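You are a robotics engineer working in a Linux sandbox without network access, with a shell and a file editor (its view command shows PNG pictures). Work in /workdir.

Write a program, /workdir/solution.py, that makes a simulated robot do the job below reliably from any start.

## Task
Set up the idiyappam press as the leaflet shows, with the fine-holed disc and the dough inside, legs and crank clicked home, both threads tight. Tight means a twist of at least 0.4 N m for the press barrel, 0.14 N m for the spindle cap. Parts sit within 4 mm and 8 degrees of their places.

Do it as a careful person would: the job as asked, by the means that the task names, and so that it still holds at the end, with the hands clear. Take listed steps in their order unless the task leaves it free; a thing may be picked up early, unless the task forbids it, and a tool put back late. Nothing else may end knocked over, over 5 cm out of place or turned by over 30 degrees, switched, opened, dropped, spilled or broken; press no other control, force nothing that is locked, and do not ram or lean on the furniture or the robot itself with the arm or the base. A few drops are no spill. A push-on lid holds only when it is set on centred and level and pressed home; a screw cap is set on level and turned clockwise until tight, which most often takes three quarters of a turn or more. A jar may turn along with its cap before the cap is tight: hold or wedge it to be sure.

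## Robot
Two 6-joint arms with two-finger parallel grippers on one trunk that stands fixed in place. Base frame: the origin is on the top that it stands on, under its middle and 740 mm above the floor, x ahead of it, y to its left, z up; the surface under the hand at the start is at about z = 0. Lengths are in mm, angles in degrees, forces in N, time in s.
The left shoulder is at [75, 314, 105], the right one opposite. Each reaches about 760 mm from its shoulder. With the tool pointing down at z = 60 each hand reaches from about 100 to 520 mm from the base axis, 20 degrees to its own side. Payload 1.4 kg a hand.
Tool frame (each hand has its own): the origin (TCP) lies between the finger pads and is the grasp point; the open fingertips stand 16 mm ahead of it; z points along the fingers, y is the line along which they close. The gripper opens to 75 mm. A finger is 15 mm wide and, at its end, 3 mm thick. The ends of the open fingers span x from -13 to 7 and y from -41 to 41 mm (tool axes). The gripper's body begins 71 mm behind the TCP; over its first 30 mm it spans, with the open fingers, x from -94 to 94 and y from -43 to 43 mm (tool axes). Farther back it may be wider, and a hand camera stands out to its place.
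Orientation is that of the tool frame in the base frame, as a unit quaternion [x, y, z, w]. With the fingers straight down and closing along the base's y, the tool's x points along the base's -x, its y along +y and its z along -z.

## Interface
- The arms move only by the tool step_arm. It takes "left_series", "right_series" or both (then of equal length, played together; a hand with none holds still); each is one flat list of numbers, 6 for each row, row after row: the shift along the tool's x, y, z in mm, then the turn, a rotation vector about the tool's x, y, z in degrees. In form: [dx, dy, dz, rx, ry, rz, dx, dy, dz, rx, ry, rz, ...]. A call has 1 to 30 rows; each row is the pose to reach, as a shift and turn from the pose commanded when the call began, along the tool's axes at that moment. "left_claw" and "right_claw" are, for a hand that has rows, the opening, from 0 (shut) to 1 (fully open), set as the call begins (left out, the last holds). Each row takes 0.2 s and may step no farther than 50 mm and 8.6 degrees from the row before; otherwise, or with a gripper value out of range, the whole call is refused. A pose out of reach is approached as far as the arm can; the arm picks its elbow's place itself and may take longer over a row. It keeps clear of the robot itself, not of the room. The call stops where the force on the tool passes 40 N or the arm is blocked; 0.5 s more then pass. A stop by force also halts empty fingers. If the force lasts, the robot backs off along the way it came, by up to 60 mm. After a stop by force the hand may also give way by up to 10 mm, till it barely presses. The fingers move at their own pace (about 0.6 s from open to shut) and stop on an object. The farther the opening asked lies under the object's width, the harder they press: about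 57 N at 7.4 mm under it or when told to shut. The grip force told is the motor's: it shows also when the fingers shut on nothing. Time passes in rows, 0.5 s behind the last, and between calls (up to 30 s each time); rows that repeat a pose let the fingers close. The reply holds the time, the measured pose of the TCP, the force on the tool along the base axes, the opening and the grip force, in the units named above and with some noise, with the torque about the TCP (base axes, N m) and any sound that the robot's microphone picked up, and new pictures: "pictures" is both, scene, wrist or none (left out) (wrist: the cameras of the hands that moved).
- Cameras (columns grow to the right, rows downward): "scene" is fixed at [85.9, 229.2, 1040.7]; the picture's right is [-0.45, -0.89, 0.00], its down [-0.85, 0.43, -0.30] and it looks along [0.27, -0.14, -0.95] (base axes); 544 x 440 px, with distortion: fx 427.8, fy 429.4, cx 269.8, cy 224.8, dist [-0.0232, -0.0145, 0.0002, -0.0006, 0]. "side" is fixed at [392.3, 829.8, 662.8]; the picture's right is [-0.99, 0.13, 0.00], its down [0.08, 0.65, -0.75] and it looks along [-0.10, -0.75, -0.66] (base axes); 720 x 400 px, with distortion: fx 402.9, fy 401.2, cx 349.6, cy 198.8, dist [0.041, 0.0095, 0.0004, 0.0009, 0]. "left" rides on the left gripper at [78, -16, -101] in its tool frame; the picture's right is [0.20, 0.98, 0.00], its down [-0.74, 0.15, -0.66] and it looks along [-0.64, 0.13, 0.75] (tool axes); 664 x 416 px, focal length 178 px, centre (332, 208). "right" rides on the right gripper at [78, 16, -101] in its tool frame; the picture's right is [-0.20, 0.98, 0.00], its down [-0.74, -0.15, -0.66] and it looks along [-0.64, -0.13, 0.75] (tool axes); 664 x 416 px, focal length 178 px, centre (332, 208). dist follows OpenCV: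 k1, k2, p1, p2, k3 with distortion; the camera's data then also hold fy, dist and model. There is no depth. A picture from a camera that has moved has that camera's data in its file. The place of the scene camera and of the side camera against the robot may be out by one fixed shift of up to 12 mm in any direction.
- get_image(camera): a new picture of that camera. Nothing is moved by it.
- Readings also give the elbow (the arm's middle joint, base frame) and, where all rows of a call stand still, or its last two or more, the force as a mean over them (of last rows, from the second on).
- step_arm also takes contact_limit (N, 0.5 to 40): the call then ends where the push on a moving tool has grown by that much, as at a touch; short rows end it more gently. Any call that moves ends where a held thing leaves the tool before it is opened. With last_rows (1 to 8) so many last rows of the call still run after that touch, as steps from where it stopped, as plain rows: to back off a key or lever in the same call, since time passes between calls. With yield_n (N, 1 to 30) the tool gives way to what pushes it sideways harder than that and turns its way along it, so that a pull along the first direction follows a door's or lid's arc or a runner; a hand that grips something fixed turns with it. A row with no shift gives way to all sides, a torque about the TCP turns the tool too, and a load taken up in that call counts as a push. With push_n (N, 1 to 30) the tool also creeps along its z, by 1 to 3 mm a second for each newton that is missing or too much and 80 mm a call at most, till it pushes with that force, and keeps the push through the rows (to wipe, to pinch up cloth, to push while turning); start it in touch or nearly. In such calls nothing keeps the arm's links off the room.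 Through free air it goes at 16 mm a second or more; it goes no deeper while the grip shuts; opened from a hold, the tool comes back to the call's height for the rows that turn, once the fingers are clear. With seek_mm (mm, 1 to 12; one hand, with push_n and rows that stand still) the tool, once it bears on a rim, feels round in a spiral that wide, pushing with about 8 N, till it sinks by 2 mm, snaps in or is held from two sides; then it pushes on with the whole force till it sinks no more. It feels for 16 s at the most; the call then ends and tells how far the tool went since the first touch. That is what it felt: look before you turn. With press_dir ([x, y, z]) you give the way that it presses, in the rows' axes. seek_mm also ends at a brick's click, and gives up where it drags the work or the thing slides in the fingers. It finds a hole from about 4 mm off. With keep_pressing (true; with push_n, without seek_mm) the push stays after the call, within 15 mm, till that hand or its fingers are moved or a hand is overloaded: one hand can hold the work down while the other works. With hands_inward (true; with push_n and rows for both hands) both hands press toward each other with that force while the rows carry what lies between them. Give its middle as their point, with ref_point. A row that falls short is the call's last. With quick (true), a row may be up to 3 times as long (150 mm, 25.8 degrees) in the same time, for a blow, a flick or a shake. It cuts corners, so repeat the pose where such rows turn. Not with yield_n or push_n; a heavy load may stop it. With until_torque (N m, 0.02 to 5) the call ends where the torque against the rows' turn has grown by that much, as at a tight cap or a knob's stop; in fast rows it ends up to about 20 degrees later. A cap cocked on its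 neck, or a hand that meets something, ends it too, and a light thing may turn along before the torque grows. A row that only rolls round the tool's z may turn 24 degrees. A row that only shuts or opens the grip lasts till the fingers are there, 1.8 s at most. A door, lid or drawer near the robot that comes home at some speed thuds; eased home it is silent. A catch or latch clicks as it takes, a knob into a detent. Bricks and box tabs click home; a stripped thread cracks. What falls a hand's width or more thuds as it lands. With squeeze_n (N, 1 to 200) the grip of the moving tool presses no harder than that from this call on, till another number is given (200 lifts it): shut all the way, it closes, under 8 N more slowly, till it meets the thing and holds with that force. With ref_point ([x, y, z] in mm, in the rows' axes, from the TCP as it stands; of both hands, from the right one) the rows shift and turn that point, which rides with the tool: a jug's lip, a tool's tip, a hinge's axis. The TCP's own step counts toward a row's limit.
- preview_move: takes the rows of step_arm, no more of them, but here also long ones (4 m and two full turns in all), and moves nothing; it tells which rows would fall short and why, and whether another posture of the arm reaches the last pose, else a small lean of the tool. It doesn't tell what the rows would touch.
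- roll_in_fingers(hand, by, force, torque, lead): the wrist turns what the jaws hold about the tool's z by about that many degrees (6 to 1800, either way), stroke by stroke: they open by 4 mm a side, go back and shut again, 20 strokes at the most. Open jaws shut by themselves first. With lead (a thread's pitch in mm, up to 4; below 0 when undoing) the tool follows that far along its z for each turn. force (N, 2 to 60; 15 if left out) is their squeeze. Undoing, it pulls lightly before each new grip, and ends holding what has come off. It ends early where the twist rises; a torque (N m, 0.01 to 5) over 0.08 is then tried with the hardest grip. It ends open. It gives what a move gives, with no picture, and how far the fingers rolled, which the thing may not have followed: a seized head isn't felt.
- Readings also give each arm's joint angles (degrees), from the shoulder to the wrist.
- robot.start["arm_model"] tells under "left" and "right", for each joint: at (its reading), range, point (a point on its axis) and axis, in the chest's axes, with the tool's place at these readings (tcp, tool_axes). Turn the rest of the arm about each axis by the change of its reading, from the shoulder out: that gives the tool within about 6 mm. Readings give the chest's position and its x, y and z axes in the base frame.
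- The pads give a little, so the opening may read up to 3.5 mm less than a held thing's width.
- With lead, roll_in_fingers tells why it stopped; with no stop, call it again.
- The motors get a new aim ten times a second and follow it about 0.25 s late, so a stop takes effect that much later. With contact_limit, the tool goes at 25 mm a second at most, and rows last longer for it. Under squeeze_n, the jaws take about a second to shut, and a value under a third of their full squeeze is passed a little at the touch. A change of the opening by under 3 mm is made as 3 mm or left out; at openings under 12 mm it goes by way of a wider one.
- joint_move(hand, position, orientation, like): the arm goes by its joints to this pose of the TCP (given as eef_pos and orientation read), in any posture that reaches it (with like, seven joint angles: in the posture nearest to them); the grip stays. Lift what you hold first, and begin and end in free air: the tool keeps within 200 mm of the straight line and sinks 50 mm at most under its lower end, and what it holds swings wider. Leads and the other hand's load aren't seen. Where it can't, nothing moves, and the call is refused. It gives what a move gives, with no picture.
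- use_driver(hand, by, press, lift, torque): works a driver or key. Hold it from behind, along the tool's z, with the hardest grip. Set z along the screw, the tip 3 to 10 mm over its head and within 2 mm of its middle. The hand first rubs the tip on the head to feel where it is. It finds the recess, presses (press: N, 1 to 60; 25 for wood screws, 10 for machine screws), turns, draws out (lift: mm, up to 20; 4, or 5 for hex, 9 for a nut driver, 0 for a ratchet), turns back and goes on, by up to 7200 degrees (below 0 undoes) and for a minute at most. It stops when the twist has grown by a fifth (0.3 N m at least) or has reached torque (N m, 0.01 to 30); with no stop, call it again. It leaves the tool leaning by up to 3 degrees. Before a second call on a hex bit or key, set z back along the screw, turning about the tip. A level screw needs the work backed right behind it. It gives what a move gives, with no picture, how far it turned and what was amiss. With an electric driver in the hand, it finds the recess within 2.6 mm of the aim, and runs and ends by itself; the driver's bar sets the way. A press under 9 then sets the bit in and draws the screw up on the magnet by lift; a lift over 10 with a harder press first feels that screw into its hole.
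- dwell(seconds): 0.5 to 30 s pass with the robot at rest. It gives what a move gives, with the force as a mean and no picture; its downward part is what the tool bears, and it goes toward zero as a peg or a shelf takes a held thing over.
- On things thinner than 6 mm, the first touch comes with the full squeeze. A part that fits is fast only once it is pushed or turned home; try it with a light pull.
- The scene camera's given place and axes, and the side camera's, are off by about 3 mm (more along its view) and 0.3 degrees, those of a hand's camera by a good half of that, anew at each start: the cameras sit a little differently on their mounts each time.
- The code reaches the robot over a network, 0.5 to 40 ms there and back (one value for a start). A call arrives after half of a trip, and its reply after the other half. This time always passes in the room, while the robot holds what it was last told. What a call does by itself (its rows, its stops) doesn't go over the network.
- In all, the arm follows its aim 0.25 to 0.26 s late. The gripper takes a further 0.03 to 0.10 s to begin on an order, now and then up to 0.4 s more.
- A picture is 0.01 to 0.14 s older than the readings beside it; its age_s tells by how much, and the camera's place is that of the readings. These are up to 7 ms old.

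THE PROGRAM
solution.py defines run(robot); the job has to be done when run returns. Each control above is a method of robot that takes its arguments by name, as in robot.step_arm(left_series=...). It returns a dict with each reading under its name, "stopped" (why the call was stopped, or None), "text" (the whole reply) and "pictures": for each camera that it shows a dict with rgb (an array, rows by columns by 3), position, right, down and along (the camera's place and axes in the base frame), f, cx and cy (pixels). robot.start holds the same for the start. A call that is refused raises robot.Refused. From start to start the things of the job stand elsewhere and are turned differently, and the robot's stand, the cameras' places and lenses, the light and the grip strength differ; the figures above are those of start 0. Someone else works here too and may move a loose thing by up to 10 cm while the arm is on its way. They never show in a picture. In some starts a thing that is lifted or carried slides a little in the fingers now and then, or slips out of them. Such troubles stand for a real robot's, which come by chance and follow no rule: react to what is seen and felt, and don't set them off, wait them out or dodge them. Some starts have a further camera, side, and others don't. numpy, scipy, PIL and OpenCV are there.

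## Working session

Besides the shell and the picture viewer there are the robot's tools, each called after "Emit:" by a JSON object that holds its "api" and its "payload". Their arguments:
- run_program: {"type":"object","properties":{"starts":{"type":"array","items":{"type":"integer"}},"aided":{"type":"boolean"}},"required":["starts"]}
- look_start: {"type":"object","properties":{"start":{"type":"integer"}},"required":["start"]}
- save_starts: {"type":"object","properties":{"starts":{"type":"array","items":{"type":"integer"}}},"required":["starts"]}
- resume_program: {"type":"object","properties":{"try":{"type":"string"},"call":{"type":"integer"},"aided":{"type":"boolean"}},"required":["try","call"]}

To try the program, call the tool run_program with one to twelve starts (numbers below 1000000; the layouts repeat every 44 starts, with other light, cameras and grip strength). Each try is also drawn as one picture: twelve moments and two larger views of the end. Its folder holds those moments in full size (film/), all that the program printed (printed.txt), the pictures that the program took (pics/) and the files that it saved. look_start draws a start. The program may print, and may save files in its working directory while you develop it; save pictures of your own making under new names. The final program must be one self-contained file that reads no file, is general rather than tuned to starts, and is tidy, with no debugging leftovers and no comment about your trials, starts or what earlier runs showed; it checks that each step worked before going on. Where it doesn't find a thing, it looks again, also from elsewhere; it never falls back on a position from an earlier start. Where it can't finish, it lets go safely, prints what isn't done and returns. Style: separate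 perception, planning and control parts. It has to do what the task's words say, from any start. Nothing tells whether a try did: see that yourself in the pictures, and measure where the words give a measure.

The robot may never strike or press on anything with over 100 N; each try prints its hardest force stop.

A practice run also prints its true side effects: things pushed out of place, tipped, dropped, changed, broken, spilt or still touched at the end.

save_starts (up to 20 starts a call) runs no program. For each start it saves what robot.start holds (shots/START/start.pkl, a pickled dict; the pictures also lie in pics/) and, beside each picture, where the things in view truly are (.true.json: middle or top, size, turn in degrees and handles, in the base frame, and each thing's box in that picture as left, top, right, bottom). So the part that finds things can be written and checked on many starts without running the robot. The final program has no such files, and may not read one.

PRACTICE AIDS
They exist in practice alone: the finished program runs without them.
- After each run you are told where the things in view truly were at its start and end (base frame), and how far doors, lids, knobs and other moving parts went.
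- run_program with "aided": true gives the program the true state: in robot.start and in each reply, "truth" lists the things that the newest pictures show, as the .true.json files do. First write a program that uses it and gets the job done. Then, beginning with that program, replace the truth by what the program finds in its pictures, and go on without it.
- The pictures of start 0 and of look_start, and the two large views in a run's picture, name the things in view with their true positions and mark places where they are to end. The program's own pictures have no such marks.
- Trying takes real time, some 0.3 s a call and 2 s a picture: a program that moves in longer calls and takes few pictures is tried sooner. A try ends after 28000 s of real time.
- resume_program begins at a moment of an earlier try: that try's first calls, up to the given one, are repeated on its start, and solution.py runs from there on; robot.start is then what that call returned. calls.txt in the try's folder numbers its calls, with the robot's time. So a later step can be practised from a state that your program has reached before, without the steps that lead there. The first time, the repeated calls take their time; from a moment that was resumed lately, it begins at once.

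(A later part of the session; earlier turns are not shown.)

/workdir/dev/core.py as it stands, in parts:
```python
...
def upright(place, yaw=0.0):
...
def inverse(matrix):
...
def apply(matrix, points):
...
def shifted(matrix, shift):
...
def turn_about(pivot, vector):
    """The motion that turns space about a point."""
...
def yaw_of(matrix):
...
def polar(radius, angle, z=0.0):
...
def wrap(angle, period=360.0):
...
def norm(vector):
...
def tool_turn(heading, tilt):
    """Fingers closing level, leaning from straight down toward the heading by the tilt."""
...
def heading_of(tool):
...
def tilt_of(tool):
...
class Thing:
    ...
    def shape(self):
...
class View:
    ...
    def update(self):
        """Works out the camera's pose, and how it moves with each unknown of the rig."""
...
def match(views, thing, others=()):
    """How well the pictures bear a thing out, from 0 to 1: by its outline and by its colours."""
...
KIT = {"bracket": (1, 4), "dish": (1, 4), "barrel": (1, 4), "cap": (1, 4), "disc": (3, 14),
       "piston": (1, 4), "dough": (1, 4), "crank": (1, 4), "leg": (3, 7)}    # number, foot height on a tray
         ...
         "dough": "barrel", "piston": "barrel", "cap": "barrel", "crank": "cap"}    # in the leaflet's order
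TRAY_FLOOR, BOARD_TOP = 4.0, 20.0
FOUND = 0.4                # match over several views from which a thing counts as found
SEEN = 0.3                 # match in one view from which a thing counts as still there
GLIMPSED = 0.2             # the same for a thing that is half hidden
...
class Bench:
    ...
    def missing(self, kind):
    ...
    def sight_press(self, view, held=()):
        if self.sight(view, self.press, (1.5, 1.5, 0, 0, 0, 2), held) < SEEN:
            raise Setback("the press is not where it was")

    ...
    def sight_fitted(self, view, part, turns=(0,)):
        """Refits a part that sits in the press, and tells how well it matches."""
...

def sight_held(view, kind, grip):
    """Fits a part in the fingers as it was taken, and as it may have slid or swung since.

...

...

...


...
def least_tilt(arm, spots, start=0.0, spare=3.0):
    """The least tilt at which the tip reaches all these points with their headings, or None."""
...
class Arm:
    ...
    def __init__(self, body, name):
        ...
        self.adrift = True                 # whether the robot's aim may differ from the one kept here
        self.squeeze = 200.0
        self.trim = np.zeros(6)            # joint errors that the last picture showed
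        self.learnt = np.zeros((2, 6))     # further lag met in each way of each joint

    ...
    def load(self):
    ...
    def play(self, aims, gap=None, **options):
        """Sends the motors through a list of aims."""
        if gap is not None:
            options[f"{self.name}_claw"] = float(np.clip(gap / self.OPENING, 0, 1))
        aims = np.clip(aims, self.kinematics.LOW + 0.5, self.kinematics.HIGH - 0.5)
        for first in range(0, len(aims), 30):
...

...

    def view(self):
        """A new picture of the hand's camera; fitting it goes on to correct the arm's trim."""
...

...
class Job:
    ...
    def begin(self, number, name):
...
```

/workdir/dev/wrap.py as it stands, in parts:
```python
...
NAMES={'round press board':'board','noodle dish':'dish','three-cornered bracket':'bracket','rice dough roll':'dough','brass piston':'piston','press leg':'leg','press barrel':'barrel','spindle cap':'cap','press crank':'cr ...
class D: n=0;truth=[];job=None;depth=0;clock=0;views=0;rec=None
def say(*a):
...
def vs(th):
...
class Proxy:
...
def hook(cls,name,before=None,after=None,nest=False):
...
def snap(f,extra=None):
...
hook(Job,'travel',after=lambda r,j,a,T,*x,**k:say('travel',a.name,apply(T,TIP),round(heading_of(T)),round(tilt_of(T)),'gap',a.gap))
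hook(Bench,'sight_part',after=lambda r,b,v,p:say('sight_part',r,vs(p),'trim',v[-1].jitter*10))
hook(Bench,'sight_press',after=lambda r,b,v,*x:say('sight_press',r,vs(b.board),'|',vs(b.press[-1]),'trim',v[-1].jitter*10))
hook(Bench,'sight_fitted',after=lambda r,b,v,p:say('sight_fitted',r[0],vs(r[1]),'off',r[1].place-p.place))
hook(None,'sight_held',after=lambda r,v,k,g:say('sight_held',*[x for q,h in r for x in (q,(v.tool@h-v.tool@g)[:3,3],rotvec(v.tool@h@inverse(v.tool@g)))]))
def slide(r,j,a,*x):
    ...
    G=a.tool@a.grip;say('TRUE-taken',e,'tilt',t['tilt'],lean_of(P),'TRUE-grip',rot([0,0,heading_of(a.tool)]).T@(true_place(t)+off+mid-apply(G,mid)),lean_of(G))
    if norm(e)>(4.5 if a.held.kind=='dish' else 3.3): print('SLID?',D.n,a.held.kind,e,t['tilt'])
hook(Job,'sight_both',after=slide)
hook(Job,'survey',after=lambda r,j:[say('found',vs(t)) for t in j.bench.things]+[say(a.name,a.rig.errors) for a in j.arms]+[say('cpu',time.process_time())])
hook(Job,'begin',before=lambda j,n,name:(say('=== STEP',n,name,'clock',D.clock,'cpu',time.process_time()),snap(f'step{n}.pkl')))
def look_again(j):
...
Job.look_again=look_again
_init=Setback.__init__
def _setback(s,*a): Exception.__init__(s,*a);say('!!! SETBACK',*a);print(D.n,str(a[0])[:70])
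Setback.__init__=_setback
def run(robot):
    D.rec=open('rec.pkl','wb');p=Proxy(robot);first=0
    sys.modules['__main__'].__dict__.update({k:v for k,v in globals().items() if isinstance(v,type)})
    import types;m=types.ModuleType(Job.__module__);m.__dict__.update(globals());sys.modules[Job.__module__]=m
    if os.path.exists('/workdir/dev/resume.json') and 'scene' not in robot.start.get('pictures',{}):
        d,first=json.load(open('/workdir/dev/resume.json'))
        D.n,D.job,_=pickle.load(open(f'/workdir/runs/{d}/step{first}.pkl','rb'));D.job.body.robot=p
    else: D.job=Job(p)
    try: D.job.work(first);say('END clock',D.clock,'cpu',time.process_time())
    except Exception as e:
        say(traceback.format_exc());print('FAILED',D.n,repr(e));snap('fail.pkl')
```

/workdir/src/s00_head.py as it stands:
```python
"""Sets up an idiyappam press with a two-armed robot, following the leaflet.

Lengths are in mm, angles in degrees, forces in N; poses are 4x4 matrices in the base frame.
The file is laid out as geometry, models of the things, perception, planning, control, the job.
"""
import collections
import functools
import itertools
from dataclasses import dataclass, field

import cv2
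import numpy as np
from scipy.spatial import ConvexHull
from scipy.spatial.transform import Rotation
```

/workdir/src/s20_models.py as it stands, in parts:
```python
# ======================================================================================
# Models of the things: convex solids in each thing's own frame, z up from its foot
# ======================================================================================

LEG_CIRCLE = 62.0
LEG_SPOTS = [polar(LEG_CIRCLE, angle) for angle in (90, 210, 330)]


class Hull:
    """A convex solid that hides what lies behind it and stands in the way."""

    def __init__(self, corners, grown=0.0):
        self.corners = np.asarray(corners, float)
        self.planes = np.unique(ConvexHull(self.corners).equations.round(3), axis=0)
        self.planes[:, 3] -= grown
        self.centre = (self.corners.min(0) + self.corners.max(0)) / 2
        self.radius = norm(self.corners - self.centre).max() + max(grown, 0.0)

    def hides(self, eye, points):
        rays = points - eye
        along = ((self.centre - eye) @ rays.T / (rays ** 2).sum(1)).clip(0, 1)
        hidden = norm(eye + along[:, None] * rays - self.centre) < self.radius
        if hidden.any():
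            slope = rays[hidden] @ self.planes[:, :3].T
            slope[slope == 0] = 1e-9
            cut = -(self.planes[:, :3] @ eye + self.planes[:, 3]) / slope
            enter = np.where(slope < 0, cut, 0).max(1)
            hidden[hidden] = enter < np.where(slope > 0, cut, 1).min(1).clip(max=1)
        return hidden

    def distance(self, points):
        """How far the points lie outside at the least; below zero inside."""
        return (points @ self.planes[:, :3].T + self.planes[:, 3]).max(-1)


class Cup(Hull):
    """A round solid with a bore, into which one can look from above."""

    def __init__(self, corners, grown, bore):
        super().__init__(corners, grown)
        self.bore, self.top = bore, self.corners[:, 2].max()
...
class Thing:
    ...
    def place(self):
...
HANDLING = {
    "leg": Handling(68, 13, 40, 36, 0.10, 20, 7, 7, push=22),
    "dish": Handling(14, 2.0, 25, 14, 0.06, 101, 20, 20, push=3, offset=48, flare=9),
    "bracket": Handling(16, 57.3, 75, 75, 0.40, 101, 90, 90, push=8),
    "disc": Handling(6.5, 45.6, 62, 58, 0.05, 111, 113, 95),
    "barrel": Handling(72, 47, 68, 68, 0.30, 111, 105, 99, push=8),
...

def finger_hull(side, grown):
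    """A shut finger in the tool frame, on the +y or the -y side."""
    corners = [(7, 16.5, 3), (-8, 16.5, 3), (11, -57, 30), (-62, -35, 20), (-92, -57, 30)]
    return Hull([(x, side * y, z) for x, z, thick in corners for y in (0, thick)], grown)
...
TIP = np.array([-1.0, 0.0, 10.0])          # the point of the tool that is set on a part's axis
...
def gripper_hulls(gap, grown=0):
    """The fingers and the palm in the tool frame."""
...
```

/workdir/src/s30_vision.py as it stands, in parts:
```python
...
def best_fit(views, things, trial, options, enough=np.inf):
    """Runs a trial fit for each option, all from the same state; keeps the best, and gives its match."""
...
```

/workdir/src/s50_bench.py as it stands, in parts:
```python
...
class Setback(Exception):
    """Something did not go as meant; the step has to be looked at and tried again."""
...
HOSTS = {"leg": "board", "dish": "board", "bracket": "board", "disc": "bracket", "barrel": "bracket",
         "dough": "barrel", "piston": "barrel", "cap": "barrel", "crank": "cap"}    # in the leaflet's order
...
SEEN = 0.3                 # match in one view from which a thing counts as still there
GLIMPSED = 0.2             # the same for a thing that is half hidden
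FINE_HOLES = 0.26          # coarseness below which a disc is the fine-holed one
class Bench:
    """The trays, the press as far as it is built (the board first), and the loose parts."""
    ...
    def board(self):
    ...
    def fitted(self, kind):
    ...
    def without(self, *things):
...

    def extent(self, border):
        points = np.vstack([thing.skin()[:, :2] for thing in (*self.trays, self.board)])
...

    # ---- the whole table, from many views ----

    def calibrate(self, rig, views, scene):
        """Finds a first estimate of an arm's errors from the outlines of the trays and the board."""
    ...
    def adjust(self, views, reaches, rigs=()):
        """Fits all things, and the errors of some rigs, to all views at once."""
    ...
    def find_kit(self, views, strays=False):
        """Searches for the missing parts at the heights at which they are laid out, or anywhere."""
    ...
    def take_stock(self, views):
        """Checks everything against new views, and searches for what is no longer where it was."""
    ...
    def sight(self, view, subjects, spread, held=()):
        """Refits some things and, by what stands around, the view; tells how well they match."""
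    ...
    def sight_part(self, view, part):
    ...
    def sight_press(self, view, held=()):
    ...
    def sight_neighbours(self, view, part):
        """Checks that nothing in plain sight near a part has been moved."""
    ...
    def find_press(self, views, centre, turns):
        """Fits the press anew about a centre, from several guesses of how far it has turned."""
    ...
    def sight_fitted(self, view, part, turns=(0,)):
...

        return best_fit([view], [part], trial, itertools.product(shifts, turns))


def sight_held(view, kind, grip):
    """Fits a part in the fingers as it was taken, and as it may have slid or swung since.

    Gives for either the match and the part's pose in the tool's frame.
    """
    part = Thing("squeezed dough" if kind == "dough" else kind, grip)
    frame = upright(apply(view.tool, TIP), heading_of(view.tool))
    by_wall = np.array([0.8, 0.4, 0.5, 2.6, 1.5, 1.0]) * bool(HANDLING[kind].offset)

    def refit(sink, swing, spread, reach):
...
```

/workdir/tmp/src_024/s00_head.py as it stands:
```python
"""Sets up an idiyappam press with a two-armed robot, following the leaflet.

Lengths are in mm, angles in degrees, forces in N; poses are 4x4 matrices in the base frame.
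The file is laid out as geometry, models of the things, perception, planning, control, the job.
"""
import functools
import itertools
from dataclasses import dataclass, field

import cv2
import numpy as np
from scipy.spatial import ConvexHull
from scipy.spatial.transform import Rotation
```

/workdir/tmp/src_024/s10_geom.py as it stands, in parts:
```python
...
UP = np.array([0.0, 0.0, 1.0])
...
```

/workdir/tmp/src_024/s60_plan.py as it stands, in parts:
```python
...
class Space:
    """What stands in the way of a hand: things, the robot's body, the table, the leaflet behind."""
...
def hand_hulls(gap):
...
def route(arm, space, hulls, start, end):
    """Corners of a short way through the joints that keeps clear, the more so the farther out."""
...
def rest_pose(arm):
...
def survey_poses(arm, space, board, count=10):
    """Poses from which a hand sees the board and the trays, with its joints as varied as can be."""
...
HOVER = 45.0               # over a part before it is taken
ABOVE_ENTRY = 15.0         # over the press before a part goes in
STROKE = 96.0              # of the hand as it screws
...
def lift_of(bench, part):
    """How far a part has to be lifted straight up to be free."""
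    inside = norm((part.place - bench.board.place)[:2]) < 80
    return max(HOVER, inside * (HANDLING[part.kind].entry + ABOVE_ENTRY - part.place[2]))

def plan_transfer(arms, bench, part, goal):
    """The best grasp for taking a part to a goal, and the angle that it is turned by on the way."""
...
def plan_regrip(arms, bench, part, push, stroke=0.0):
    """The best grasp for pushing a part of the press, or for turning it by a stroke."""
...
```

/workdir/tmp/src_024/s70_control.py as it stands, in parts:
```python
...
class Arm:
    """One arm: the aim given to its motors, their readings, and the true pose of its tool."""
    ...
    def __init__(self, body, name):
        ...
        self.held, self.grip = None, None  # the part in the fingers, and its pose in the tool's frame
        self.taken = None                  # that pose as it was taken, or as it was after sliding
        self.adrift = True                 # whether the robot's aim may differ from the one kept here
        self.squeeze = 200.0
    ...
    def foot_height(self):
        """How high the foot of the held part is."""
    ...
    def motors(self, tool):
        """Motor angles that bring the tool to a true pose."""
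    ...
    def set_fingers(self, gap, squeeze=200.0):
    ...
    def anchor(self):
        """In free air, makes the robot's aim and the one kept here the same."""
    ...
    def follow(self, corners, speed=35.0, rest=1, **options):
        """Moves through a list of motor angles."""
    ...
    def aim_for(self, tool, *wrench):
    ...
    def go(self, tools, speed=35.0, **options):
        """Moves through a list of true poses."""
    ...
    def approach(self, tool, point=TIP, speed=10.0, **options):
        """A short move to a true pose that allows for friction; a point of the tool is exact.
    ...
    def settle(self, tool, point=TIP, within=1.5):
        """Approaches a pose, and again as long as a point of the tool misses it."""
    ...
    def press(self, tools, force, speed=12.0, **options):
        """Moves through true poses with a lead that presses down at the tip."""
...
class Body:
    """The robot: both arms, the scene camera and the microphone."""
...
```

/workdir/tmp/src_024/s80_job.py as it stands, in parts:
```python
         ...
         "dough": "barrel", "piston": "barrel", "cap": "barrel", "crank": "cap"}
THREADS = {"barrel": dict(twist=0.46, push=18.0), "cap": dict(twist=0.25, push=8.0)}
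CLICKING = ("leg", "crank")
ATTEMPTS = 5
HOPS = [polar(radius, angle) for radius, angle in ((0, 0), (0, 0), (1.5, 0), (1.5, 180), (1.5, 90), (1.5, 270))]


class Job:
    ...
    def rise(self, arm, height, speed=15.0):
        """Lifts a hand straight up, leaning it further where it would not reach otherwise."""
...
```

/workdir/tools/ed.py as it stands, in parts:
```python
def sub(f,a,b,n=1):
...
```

```bash
cd /workdir && python - <<'E'
import sys;sys.path.insert(0,'tools')
from ed import *
sub('src/s50_bench.py','GLIMPSED = 0.2 ','GLIMPSED = 0.17')
sub('src/s70_control.py','''        self.taken = None                  # that pose as it was taken, or as it was after sliding
''','''        self.taken = None                  # that pose as it was at first
        self.source = None                 # where the part stood before
''')
open('src/s80_job.py','w').write('''# ======================================================================================
# The job
# ======================================================================================

THREADS = {"barrel": dict(twist=0.46, push=18.0), "cap": dict(twist=0.25, push=8.0)}
CLICKING = ("leg", "crank")
ATTEMPTS = 6
HOPS = [polar(radius, angle) for radius, angle in ((0, 0), (0, 0), (1.5, 0), (1.5, 180), (1.5, 90), (1.5, 270))]


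class Job:
    """Builds the press step by step, and checks each step."""

    def __init__(self, robot):
        self.body = Body(robot)
        self.arms, self.bench = self.body.arms, None
        self.out = None                    # the arm that is away from its rest
        self.tight = set()
        self.setbacks = collections.Counter()

    # ---- getting about ----

    def space(self, arm):
        if self.bench is None:
            return Space([], 480, 125)
        return Space(self.bench.without(arm.held), self.bench.extent(0)[1, 0])

    def travel(self, arm, tool, gap=None):
        """Takes a hand through free air to a pose; the other one makes way first."""
        if self.out not in (None, arm):
            self.park()
        self.out = arm
        if arm.adrift:
            arm.anchor()
        arm.trim = np.zeros(6)
        hulls = hand_hulls(max(arm.gap, gap or 0))
        if arm.held:
            hulls += Thing(arm.held.kind, arm.grip).hulls()
        corners = route(arm, self.space(arm), hulls, arm.aim, arm.aim_for(tool))
        arm.follow(corners, 28 if arm.held else 45, rest=2, gap=gap)

    def park(self):
        if self.out:
            self.travel(self.out, rest_pose(self.out))
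            self.out = None

    # ---- looking over the table ----

    def look_round(self, arm, board, count):
        views = []
        for tool in survey_poses(arm, self.space(arm), board.place, count):
            self.travel(arm, tool, Arm.OPENING)
            views.append(arm.view())
        self.park()
        return views

    def survey(self):
        """Finds the things, and by them the errors of the cameras and the arms."""
        for arm in self.arms:
            if arm.adrift:
                arm.aim = arm.motors(shifted(arm.tool, 15 * UP))
            self.travel(arm, rest_pose(arm))
            self.out = None
        scene = self.body.scene()
        bench, views = Bench(scene), []
        for arm in self.arms:
            taken = self.look_round(arm, bench.board, 10 + self.setbacks.total())
            bench.calibrate(arm.rig, taken, scene)
            views += taken
        rigs = [scene.rig] + [arm.rig for arm in self.arms]
        bench.adjust([scene, *views], (4, 3, 2), rigs)
        bench.find_kit(views)
        bench.adjust([scene, *views], (3, 2, 1.5), rigs)
        self.bench = bench

    def look_again(self, count):
        self.bench.take_stock([view for arm in self.arms for view in self.look_round(arm, self.bench.board, count)])

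    # ---- taking a part ----

    def take(self, grasp, part):
        arm, how = grasp.arm, HANDLING[part.kind]
        lift = lift_of(self.bench, part)
        self.travel(arm, grasp.tool(part.place + lift * UP), how.opening)
        view = arm.view()
        self.bench.sight_part(view, part)
        self.bench.sight_neighbours(view, part)
        for height in (*np.arange(lift - 15, 29, -15), 22, 10):
            arm.approach(grasp.tool(part.place + height * UP))
        self.bench.sight_part(arm.view(), part)
        arm.approach(grasp.tool(part.place + 5 * UP))
        arm.settle(grasp.tool(part.place))
        arm.set_fingers(0, how.squeeze)
        arm.check_grip(part)
        arm.hold(part)
        arm.rise(lift)
        arm.check_grip(part)

    def put_back(self, arm):
        """Sets the held part down where it was taken from."""
        def tool(height):
            return shifted(arm.source, height * UP) @ inverse(arm.grip)

        part = arm.held
        part.pose = arm.tool @ arm.grip
        arm.rise(lift_of(self.bench, part))
        part.pose = arm.source
        lift = lift_of(self.bench, part)
        self.travel(arm, tool(lift))
        self.bench.sight(arm.view(), self.bench.trays, np.zeros(6), [Thing(part.kind, arm.tool @ arm.grip)])
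        for height in np.linspace(lift, 0, 1 + int(lift / 5))[1:]:
            arm.approach(tool(height), arm.grip[:3, 3])
            if arm.foot_height() > part.place[2] + height + 3.5:
                break
        arm.let_go(HANDLING[part.kind].parting)
        arm.rise(lift)

    # ---- setting it in ----

    def aim_in(self, arm, heading, height):
        """The tool's pose that has the held part upright over its goal, its foot at a height."""
        goal = self.bench.goal(arm.held.kind)
        yaw = yaw_of(tool_turn(heading, tilt_of(arm.tool)) @ arm.grip[:3, :3])
        if arm.held.kind == "bracket":
            yaw += wrap(yaw_of(goal) - yaw, 120)
        return upright((*goal[:2, 3], height), yaw) @ inverse(arm.grip)

    def sight_both(self, arm, doubt):
        """Refits the held part and the press in one picture; a slide is believed if it shows clearly."""
        arm.check_grip(arm.held)
        view = arm.view()
        masks, view.own_hulls = view.own_hulls, gripper_hulls(arm.gap + 2)
        steady, slid = sight_held(view, arm.held.kind, arm.taken)
        view.own_hulls = masks
        quality, grip = slid if slid[0] > steady[0] + (0.02 if doubt else 0.07) else steady
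        if quality < 0.25:
            raise Setback(f"the {arm.held.kind} does not show in the fingers")
        arm.grip, arm.held.pose = grip, view.tool @ grip
        self.bench.sight_press(view, [arm.held])

    def set_in(self, arm, heading):
        part, how = arm.held, HANDLING[arm.held.kind]
        top, tool = how.entry + ABOVE_ENTRY, functools.partial(self.aim_in, arm, heading)
        self.body.heard = ""
        self.travel(arm, tool(top))
        for attempt, hop in enumerate(HOPS):
            self.sight_both(arm, attempt % 2)
            for height in (10, 5):
                arm.approach(shifted(tool(how.entry + height), hop), arm.grip[:3, 3])
            self.sight_both(arm, attempt % 2)
            if self.lower(arm, lambda height: shifted(tool(height), hop)):
                break
            arm.rise(top - arm.foot_height())
        else:
            raise Setback(f"the {part.kind} does not go in")
        if part.kind in CLICKING:
            self.click(arm, tool(how.home), how.push)
        part.pose = arm.tool @ arm.grip
        self.bench.seat(part)
        arm.let_go(how.parting)
        arm.rise(max(top - how.let_go, 25))
        self.bench.confirm(arm.view(), part)

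    @staticmethod
    def lower(arm, tool):
        """Lowers the held part into the press, pushing where it catches; tells whether it went in."""
        how = HANDLING[arm.held.kind]
        start = how.entry + 5
        for height in np.linspace(start, how.let_go, 1 + int(np.ceil((start - how.let_go) / 6)))[1:]:
            if arm.foot_height() > height + 1.5 or height == how.let_go:
                arm.approach(tool(height), arm.grip[:3, 3])
            level = arm.foot_height()
            if level > height + 3 and how.push:
                for force in np.arange(3, min(how.push, 12) + 1, 3):
                    arm.press([tool(level - 2)], force, rest=2)
                    if arm.foot_height() < level - 2.5:
                        break
                else:
                    return level < how.entry - 5
            elif level > height + 6:
                return False
        if how.let_go == how.home or arm.held.kind in THREADS:
            arm.press([tool(how.let_go)], min(how.push, 6), rest=2)
        return arm.foot_height() < how.let_go + (6 if arm.held.kind in CLICKING else 3)

    def click(self, arm, tool, usual):
        """Pushes harder and harder till the held part is heard to snap home."""
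        with contextlib.suppress(Stopped):
            for force in (10, *np.arange(usual - 8, usual + 15, 3)):
                if "snap" not in self.body.heard and arm.force[2] < 33:
                    arm.press([tool], force, rest=2)
        if "snap" not in self.body.heard:
            raise Setback(f"the {arm.held.kind} does not click home")

    def look_inside(self, kind):
        """Looks whether a part that is nowhere else has fallen into its place in the press."""
        how, part = HANDLING[kind], Thing(kind, self.bench.goal(kind))
        above = Thing(kind, shifted(part.pose, (how.entry + ABOVE_ENTRY - how.home) * UP))
        grasp = plan_regrip(self.arms, self.bench, above, 0.0)
        self.travel(grasp.arm, grasp.tool(above.place), Arm.OPENING)
        view = grasp.arm.view()
        self.bench.sight_press(view)
        self.bench.find_inside(view, kind)

    def fit_part(self, kind):
        parts = [thing for thing in self.bench.loose if thing.kind == kind]
        if not parts:
            return self.look_inside(kind)
        part = min(parts, key=lambda thing: (not self.bench.on_board(thing), thing.place[0]))
        grasp, turn = plan_transfer(self.arms, self.bench, part, self.bench.goal(kind))
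        self.take(grasp, part)
        self.set_in(grasp.arm, grasp.heading + turn)

    # ---- screwing ----

    def screw(self, kind):
        """Turns a part clockwise, stroke by stroke, till the twist tells that it is tight."""
        part, how, thread = self.bench.fitted(kind)[0], HANDLING[kind], THREADS[kind]
        grasp = plan_regrip(self.arms, self.bench, part, thread["push"], STROKE)
        arm = grasp.arm
        self.travel(arm, grasp.tool(part.place + 25 * UP), how.opening)
        self.bench.sight_press(arm.view())
        arm.approach(grasp.tool(part.place + 12 * UP))
        turned, free, twist, firm = 0.0, [0.12], 0.0, 0
        while turned < 1700:
            for height in (4, 1, 0):
                arm.approach(grasp.tool(part.place + height * UP))
            arm.set_fingers(0)
            arm.check_grip(part)
            angle, start = 0.0, heading_of(arm.tool)
            while angle < STROKE + 10 * (twist > 0.13) and firm < 3:
                step = 2.0 if twist > 0.13 else 8.0 if turned + angle > 850 else 24.0
                push = thread["push"] if twist > 0.13 else 4.5
                foot = np.r_[part.place[:2], apply(arm.tool, TIP)[2] - how.height]
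                arm.press([grasp.tool(foot, -a) for a in np.arange(angle + step, angle, -8)[::-1]], push, 24.0, rest=2)
                angle += step
                twist = arm.torque[2] - np.median(free)
                firm += 3 if twist > 1.2 * thread["twist"] else twist > thread["twist"]
                if twist < 0.13:
                    free.append(arm.torque[2])
            centre = apply(arm.tool, TIP)
            arm.let_go(how.opening)
            made = wrap(start - heading_of(arm.tool))
            turned += made
            part.pose = upright((*part.place[:2], max(how.let_go - turned / 180, how.home)), yaw_of(part.pose) - made)
            if firm >= 3:
                break
            arm.go([grasp.tool(part.place + 6 * UP, -a) for a in np.linspace(angle, 0, 7)])
        else:
            raise Setback(f"the {kind} does not get tight")
        self.tight.add(kind)
        arm.rise(25)
        view, yaw = arm.view(), yaw_of(part.pose)
        self.bench.find_press([view], centre, range(0, -30, -4))
        self.bench.sight_press(view)
        part.pose = upright(part.place, yaw)
        self.bench.sight_part(view, part)

    # ---- the order of things ----

    def remaining(self):
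        """The steps that are still to do, each as its name and its action."""
        if self.bench is None:
            yield "look over the table", self.survey
        for kind in HOSTS:
            names = [f"set in leg {number}" for number in (1, 2, 3)] if kind == "leg" else [f"set in the {kind}"]
            for name in names[len(self.bench.fitted(kind)) if self.bench else 0:]:
                yield name, functools.partial(self.fit_part, kind)
            if kind in THREADS and kind not in self.tight:
                yield f"screw the {kind} tight", functools.partial(self.screw, kind)

    def withdraw(self):
        """Puts back what the working hand still holds, and takes the hand out of the way."""
        arm = self.out
        if arm and arm.held and arm.held in self.bench.loose and arm.gap > 0.4:
            self.put_back(arm)
        elif arm:
            arm.held = None
            arm.let_go(arm.gap + 20)
            arm.rise(HOVER)
        self.park()

    def work(self):
        upset = False
        while step := next(self.remaining(), None):
            name, action = step
            try:
                if upset:
                    self.withdraw()
                    if self.bench:
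                        self.look_again(4 + 2 * self.setbacks[name])
                else:
                    action()
                upset = False
            except Setback as setback:
                print(f"Setback ({name}): {setback}")
                upset = True
                self.setbacks[name] += 1
                if self.setbacks[name] == ATTEMPTS:
                    return


def run(robot):
    job = Job(robot)
    try:
        job.work()
    finally:
        with contextlib.suppress(Setback):
            job.withdraw()
    undone = [name for name, _ in job.remaining()]
    print("Not done: " + ", ".join(undone) if undone else "The press is set up.")
''')
sub('src/s00_head.py','import functools\n','import contextlib\nimport functools\n')
sub('src/s80_job.py','CLICKING = ("leg", "crank")\n','')
sub('src/s80_job.py','''THREADS = {"barrel": dict(twist=0.46, push=18.0), "cap": dict(twist=0.25, push=8.0)}\n''','')
sub('src/s20_models.py','''

def finger_hull(''','''CLICKING = ("leg", "crank")
THREADS = {"barrel": dict(twist=0.46, push=18.0), "cap": dict(twist=0.25, push=8.0)}


def finger_hull(''')
sub('src/s50_bench.py','''    def extent(self, border):''','''    def on_board(self, thing):
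        return norm((thing.place - self.board.place)[:2]) < 80

    def extent(self, border):''')
sub('src/s60_plan.py','''    inside = norm((part.place - bench.board.place)[:2]) < 80
    return max(HOVER, inside * (''','''    return max(HOVER, bench.on_board(part) * (''')
sub('src/s50_bench.py','''    # ---- the whole table, from many views ----
''','''    def seat(self, part):
        """Counts a part as being in its place in the press."""
        how = HANDLING[part.kind]
        height = how.let_go if part.kind in THREADS else how.home
        part.pose = upright((*self.goal(part.kind)[:2, 3], height), yaw_of(part.pose))
        self.loose = [thing for thing in self.loose if thing is not part]
        self.press.append(part)

    # ---- the whole table, from many views ----
''')
sub('src/s50_bench.py','''        return best_fit([view], [part], trial, itertools.product(shifts, turns))

''','''        return best_fit([view], [part], trial, itertools.product(shifts, turns))

    def confirm(self, view, part):
        """Checks the part that was seated last; one that has not clicked must show in its place."""
        seen = Thing(part.kind, part.pose)
        self.press.remove(part)
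        self.sight(view, self.press, (1.5, 1.5, 0, 0, 0, 2), [part])
        self.seat(part)
        seen.pose = part.pose
        self.press.remove(part)

''')
E
```

```text
(no output)
```

```bash
cd /workdir && python - <<'E'
import sys;sys.path.insert(0,'tools')
from ed import *
B='src/s50_bench.py';J='src/s80_job.py';C='src/s70_control.py'
cut(B,'    def confirm(self, view, part):','def sight_held(','''    def confirm(self, view, part):
        """Checks the part that was seated last; one that has not clicked must show in its place."""
        self.press.remove(part)
        self.sight(view, self.press, PRESS_PLAY, [part])
        seen = Thing(part.kind, self.seat_of(part))
        quality = self.sight_fitted(view, seen)
        off = norm((seen.place - self.seat_of(part)[:3, 3])[:2]) > 2.8
        if quality < (GLIMPSED if part.kind == "dough" else FOUND) and part.kind not in CLICKING:
            raise Setback(f"the {part.kind} does not show in its place")
        if off and part.kind == "dish":
            self.loose.append(seen)
            raise Setback("the dish sits off its place")
        self.seat(part)
        if quality > SEEN and not off:
            part.pose = upright((*seen.place[:2], part.place[2]), yaw_of(seen.pose))

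    def find_inside(self, view, kind):
        """Tells whether a part has fallen into its place; one that has to click is still loose there."""
        part = Thing(kind, self.seat_of(Thing(kind, self.board.pose)))
        turns = np.arange(0, part.shape.period or 1, 15)
        if self.sight_fitted(view, part, turns) < (GLIMPSED if kind == "dough" else FOUND):
            return False
        if kind in CLICKING:
            part.pose = upright(part.place, yaw_of(part.pose))
            self.loose.append(part)
        else:
            self.seat(part)
            self.confirm(view, part)
        return True


''')
cut(B,'    def seat(self, part):','    # ---- the whole table','''    def seat_of(self, part):
        """The pose of a part when it has been let go in its place."""
        how = HANDLING[part.kind]
        height = how.let_go if part.kind in THREADS else how.home
        return upright((*self.goal(part.kind)[:2, 3], height), yaw_of(part.pose))

    def seat(self, part):
        part.pose = self.seat_of(part)
        self.loose = [thing for thing in self.loose if thing is not part]
        self.press.append(part)

''')
sub(B,'self.sight(view, self.press, (1.5, 1.5, 0, 0, 0, 2), held)','self.sight(view, self.press, PRESS_PLAY, held)')
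sub(B,'TRAY_FLOOR, BOARD_TOP = 4.0, 20.0\n','TRAY_FLOOR, BOARD_TOP = 4.0, 20.0\nPRESS_PLAY = (1.5, 1.5, 0, 0, 0, 2)    # how far the press may shift and turn between two pictures\n')
sub(J,'np.arange(lift - 15, 29, -15)','np.arange(lift, 30, -15)[1:]')
cut(J,'        part.pose = arm.source\n        lift =','    # ---- setting it in','''        lift = lift_of(self.bench, Thing(part.kind, arm.source))
        self.travel(arm, tool(lift))
        part.pose = arm.tool @ arm.grip
        self.bench.sight(arm.view(), self.bench.trays, np.zeros(6), [part])
        for height in np.linspace(lift, 0, 1 + int(lift / 5))[1:]:
            arm.approach(tool(height), arm.grip[:3, 3])
            if arm.foot_height() > arm.source[2, 3] + height + 3.5:
                break
        part.pose = arm.source
        arm.let_go(HANDLING[part.kind].parting)
        arm.rise(lift)

''')
sub(J,'        self.bench.find_inside(view, kind)','        return self.bench.find_inside(view, kind)')
sub(J,'''        if not parts:
            return self.look_inside(kind)
''','''        if self.bench.missing(kind) and (kind == "leg" or not parts) and self.look_inside(kind):
            return
        if not parts:
            raise Setback(f"the {kind} is not to be found")
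''')
sub(J,'''            arm.held = None
            arm.let_go(arm.gap + 20)
''','''            arm.held = None
            if arm.shut:
                arm.let_go(arm.gap + 15)
''')
cut(J,'''                if self.setbacks[name] == ATTEMPTS:''',None,'''                if self.setbacks[name] == ATTEMPTS:
                    return
        self.park()


def run(robot):
    job = Job(robot)
    try:
        job.work()
    except Exception as error:
        print(f"Broken off: {error!r}")
    for _ in range(3):
        with contextlib.suppress(Setback):
            job.withdraw()
    undone = [name for name, _ in job.remaining()]
    print("Not done: " + ", ".join(undone) if undone else "The press is set up.")
''')
sub(C,'        self.squeeze = 200.0\n','        self.shut, self.squeeze = False, 200.0\n')
sub(C,'''        if gap is not None:
''','''        if gap is not None:
            self.shut = gap == 0
''')
sub(C,'''    def view(self):''','''    def rise(self, height):
        """Lifts the hand straight up, leaning it further where it would not reach otherwise."""
        tools, tool = [], self.tool
        for lift in np.linspace(0, height, 2 + int(height / 15))[1:]:
            point = apply(tool, TIP) + lift * UP
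            tilt = least_tilt(self, [(point, heading_of(tool))], tilt_of(tool), 1.0)
            if tilt is not None:
                lean = polar(tilt_of(tool) - tilt, heading_of(tool) + 90)
                tools.append(turn_about(point, lean) @ shifted(tool, lift * UP))
        self.go(tools, 15.0)

    def check_grip(self, part):
        width = HANDLING[part.kind].width
        if abs(self.gap - width) > min(5.0, 0.8 * width):
            raise Setback(f"the fingers do not hold the {part.kind}")

    def hold(self, part):
        """Notes how a part that the fingers have shut on sits between them."""
        how = HANDLING[part.kind]
        if not part.shape.period:
            part.pose = upright(part.place, heading_of(self.tool))
        grip = inverse(self.tool) @ part.pose
        if not how.offset:
            grip[1, 3] -= apply(grip, how.height * UP)[1]
        self.held, self.grip, self.taken, self.source = part, grip, grip, part.pose

    def let_go(self, gap):
        self.press([self.tool], 0.0)
        self.held = None
        self.set_fingers(gap, self.squeeze)

    def view(self):''')
W='dev/wrap.py'
cut(W,"hook(Bench,'sight_part'","hook(None,'sight_held'","""hook(Bench,'sight',after=lambda r,b,v,S,*x:say('sight_press' if S[0].kind=='board' else 'sight_part',r,vs(S[0]),*(('|',vs(S[-1])) if len(S)>1 else ()),'trim',v.jitter*10))
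hook(Bench,'sight_fitted',after=lambda r,b,v,p,*x:say('sight_fitted',r,vs(p),'off',p.place-b.seat_of(p)[:3,3]))
""")
cut(W,"hook(Job,'begin'","_init=Setback","""def begin(j,kind):
    n=len(j.bench.press)-1+len(j.tight);say('=== STEP',n,kind,'clock',D.clock,'cpu',time.process_time())
    if not os.path.exists(f'step{n}.pkl'): snap(f'step{n}.pkl')
hook(Job,'fit_part',before=begin);hook(Job,'screw',before=begin)
hook(Job,'put_back',before=lambda j,a:say('PUT BACK'))
def stock(j,c):
    D.before={id(t):t for t in j.bench.things};say('LOOK AGAIN',c)
def stocked(r,j,c):
    j.body.scene();say('stock cpu',time.process_time(),'missing',{k:j.bench.missing(k) for k in KIT if j.bench.missing(k)})
    for t in j.bench.things:
        if id(t) not in D.before or t.kind=='board': say('NEW',vs(t))
    for t in D.truth:
        if t.get('tilt',0)>5 and t['name'] in NAMES: say('TIPPED',t['name'],t['centre'],t['tilt'],t['foot_top_z']);print('TIPPED',D.n,t['name'],t['centre'],t['tilt'])
hook(Job,'look_again',before=stock,after=stocked)
hook(Bench,'take_stock',before=lambda b,V:pickle.dump((b,V,D.truth),open(f'stock{D.n}.pkl','wb')))
""")
cut(W,"_init=Setback",None,"""_init=Setback.__init__
def _setback(s,*a): Exception.__init__(s,*a);say('!!! SETBACK',*a)
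Setback.__init__=_setback
_work=Job.work
def work(j):
    try: _work(j);say('END clock',D.clock,'cpu',time.process_time())
    except Exception: say(traceback.format_exc());snap('fail.pkl');raise
Job.work=work
_run,_Job=run,Job
def run(robot):
    D.rec=open('rec.pkl','wb');p=Proxy(robot)
    sys.modules['__main__'].__dict__.update({k:v for k,v in globals().items() if isinstance(v,type)})
    import types;m=types.ModuleType(Job.__module__);m.__dict__.update(globals());sys.modules[Job.__module__]=m
    init=Job.__init__
    def new(j,r):
        D.job=j
        if os.path.exists('/workdir/dev/resume.json') and 'scene' not in robot.start.get('pictures',{}):
            d,first=json.load(open('/workdir/dev/resume.json'))
            D.n,old,_=pickle.load(open(f'/workdir/runs/{d}/step{first}.pkl','rb'));j.__dict__.update(old.__dict__);j.body.robot=r
        else: init(j,r)
    Job.__init__=new
    try: _run(p)
    finally: Job.__init__=init
""")
sub(W,"    if norm(e)>(4.5 if a.held.kind=='dish' else 3.3): print('SLID?',D.n,a.held.kind,e,t['tilt'])\n","    if norm(e)>(7 if a.held.kind=='dish' else 4.5): print('SLID?',D.n,a.held.kind,e,t['tilt'])\n")
E
python tools/build.py dev/wrap.py && python -m pyflakes dev/core.py 2>&1 | head; cat > tmp/kit2.py <<'E'
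import sys;sys.path.insert(0,'tools')
from dv import *
for s in sys.argv[1:]:
    V,rigs,T,things=pickle.load(open(f'tmp/f{s}.pkl','rb'));H=[v for v in V if v.joints is not None];[v.maps.clear() for v in V]
    B=Bench.__new__(Bench);B.trays=[t for t in things if t.kind=='tray'];B.press=[t for t in things if t.kind=='board'];B.loose=[];B.spares=[]
    t0=time.time();B.find_kit(H)
    print(s,round(time.time()-t0),{k:B.missing(k) for k in KIT if B.missing(k)},len(B.spares),[(t.kind[:3],round(match(H,t,B.things),2),round(min(norm(t.place-l.place) for l in things if l.kind==t.kind),1)) for t in B.loose+B.spares])
E
export OMP_NUM_THREADS=1; python tmp/kit2.py 0 1 2 3 5 8 9 13
```

```text
python3.13: No module named pyflakes
0 28 {} 2 [('bra', 0.71, np.float64(0.0)), ('dis', 0.66, np.float64(0.1)), ('bar', 0.65, np.float64(0.1)), ('cap', 0.65, np.float64(0.0)), ('dis', 0.91, np.float64(0.0)), ('pis', 0.79, np.float64(0.0)), ('dou', 0.85, np.float64(0.0)), ('cra', 0.65, np.float64(0.1)), ('leg', 0.69, np.float64(0.2)), ('leg', 0.68, np.float64(0.0)), ('leg', 0.64, np.float64(0.2)), ('dis', 0.91, np.float64(0.0)), ('dis', 0.9, np.float64(0.0))]
1 26 {} 2 [('bra', 0.7, np.float64(0.0)), ('dis', 0.62, np.float64(0.2)), ('bar', 0.61, np.float64(0.0)), ('cap', 0.64, np.float64(0.0)), ('dis', 0.89, np.float64(0.0)), ('pis', 0.77, np.float64(0.0)), ('dou', 0.79, np.float64(0.0)), ('cra', 0.64, np.float64(0.0)), ('leg', 0.64, np.float64(0.4)), ('leg', 0.68, np.float64(0.2)), ('leg', 0.61, np.float64(0.2)), ('dis', 0.91, np.float64(0.0)), ('dis', 0.89, np.float64(0.0))]
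2 26 {} 2 [('bra', 0.73, np.float64(0.0)), ('dis', 0.58, np.float64(0.7)), ('bar', 0.64, np.float64(0.0)), ('cap', 0.66, np.float64(0.0)), ('dis', 0.93, np.float64(0.0)), ('pis', 0.8, np.float64(0.0)), ('dou', 0.88, np.float64(0.0)), ('cra', 0.67, np.float64(0.0)), ('leg', 0.69, np.float64(0.2)), ('leg', 0.66, np.float64(0.1)), ('leg', 0.66, np.float64(0.2)), ('dis', 0.94, np.float64(0.0)), ('dis', 0.92, np.float64(0.0))]
3 27 {} 2 [('bra', 0.77, np.float64(0.0)), ('dis', 0.7, np.float64(0.2)), ('bar', 0.67, np.float64(0.0)), ('cap', 0.7, np.float64(0.0)), ('dis', 0.88, np.float64(0.0)), ('pis', 0.85, np.float64(0.0)), ('dou', 0.85, np.float64(0.0)), ('cra', 0.71, np.float64(0.0)), ('leg', 0.72, np.float64(0.1)), ('leg', 0.71, np.float64(0.1)), ('leg', 0.67, np.float64(0.0)), ('dis', 0.89, np.float64(0.0)), ('dis', 0.85, np.float64(0.0))]
5 28 {} 2 [('bra', 0.74, np.float64(0.0)), ('dis', 0.72, np.float64(0.1)), ('bar', 0.67, np.float64(0.0)), ('cap', 0.7, np.float64(0.0)), ('dis', 0.93, np.float64(0.0)), ('pis', 0.83, np.float64(0.0)), ('dou', 0.86, np.float64(0.0)), ('cra', 0.69, np.float64(0.0)), ('leg', 0.66, np.float64(0.2)), ('leg', 0.69, np.float64(0.2)), ('leg', 0.67, np.float64(0.1)), ('dis', 0.92, np.float64(0.0)), ('dis', 0.9, np.float64(0.0))]
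8 29 {} 2 [('bra', 0.69, np.float64(0.0)), ('dis', 0.57, np.float64(0.1)), ('bar', 0.67, np.float64(0.0)), ('cap', 0.67, np.float64(0.0)), ('dis', 0.91, np.float64(0.0)), ('pis', 0.81, np.float64(0.0)), ('dou', 0.83, np.float64(0.0)), ('cra', 0.66, np.float64(0.0)), ('leg', 0.62, np.float64(0.1)), ('leg', 0.66, np.float64(0.0)), ('leg', 0.62, np.float64(0.1)), ('dis', 0.86, np.float64(0.0)), ('dis', 0.85, np.float64(0.0))]
9 28 {} 2 [('bra', 0.75, np.float64(0.0)), ('dis', 0.7, np.float64(0.1)), ('bar', 0.67, np.float64(0.1)), ('cap', 0.67, np.float64(0.0)), ('dis', 0.91, np.float64(0.0)), ('pis', 0.83, np.float64(0.0)), ('dou', 0.85, np.float64(0.0)), ('cra', 0.66, np.float64(0.0)), ('leg', 0.69, np.float64(0.1)), ('leg', 0.66, np.float64(0.1)), ('leg', 0.66, np.float64(0.2)), ('dis', 0.93, np.float64(0.0)), ('dis', 0.82, np.float64(0.0))]
13 25 {} 2 [('bra', 0.71, np.float64(0.0)), ('dis', 0.63, np.float64(0.3)), ('bar', 0.63, np.float64(0.0)), ('cap', 0.63, np.float64(0.0)), ('dis', 0.85, np.float64(0.0)), ('pis', 0.81, np.float64(0.0)), ('dou', 0.86, np.float64(0.0)), ('cra', 0.61, np.float64(0.1)), ('leg', 0.6, np.float64(0.1)), ('leg', 0.59, np.float64(0.1)), ('leg', 0.57, np.float64(0.0)), ('dis', 0.82, np.float64(0.0)), ('dis', 0.81, np.float64(0.0))]
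```

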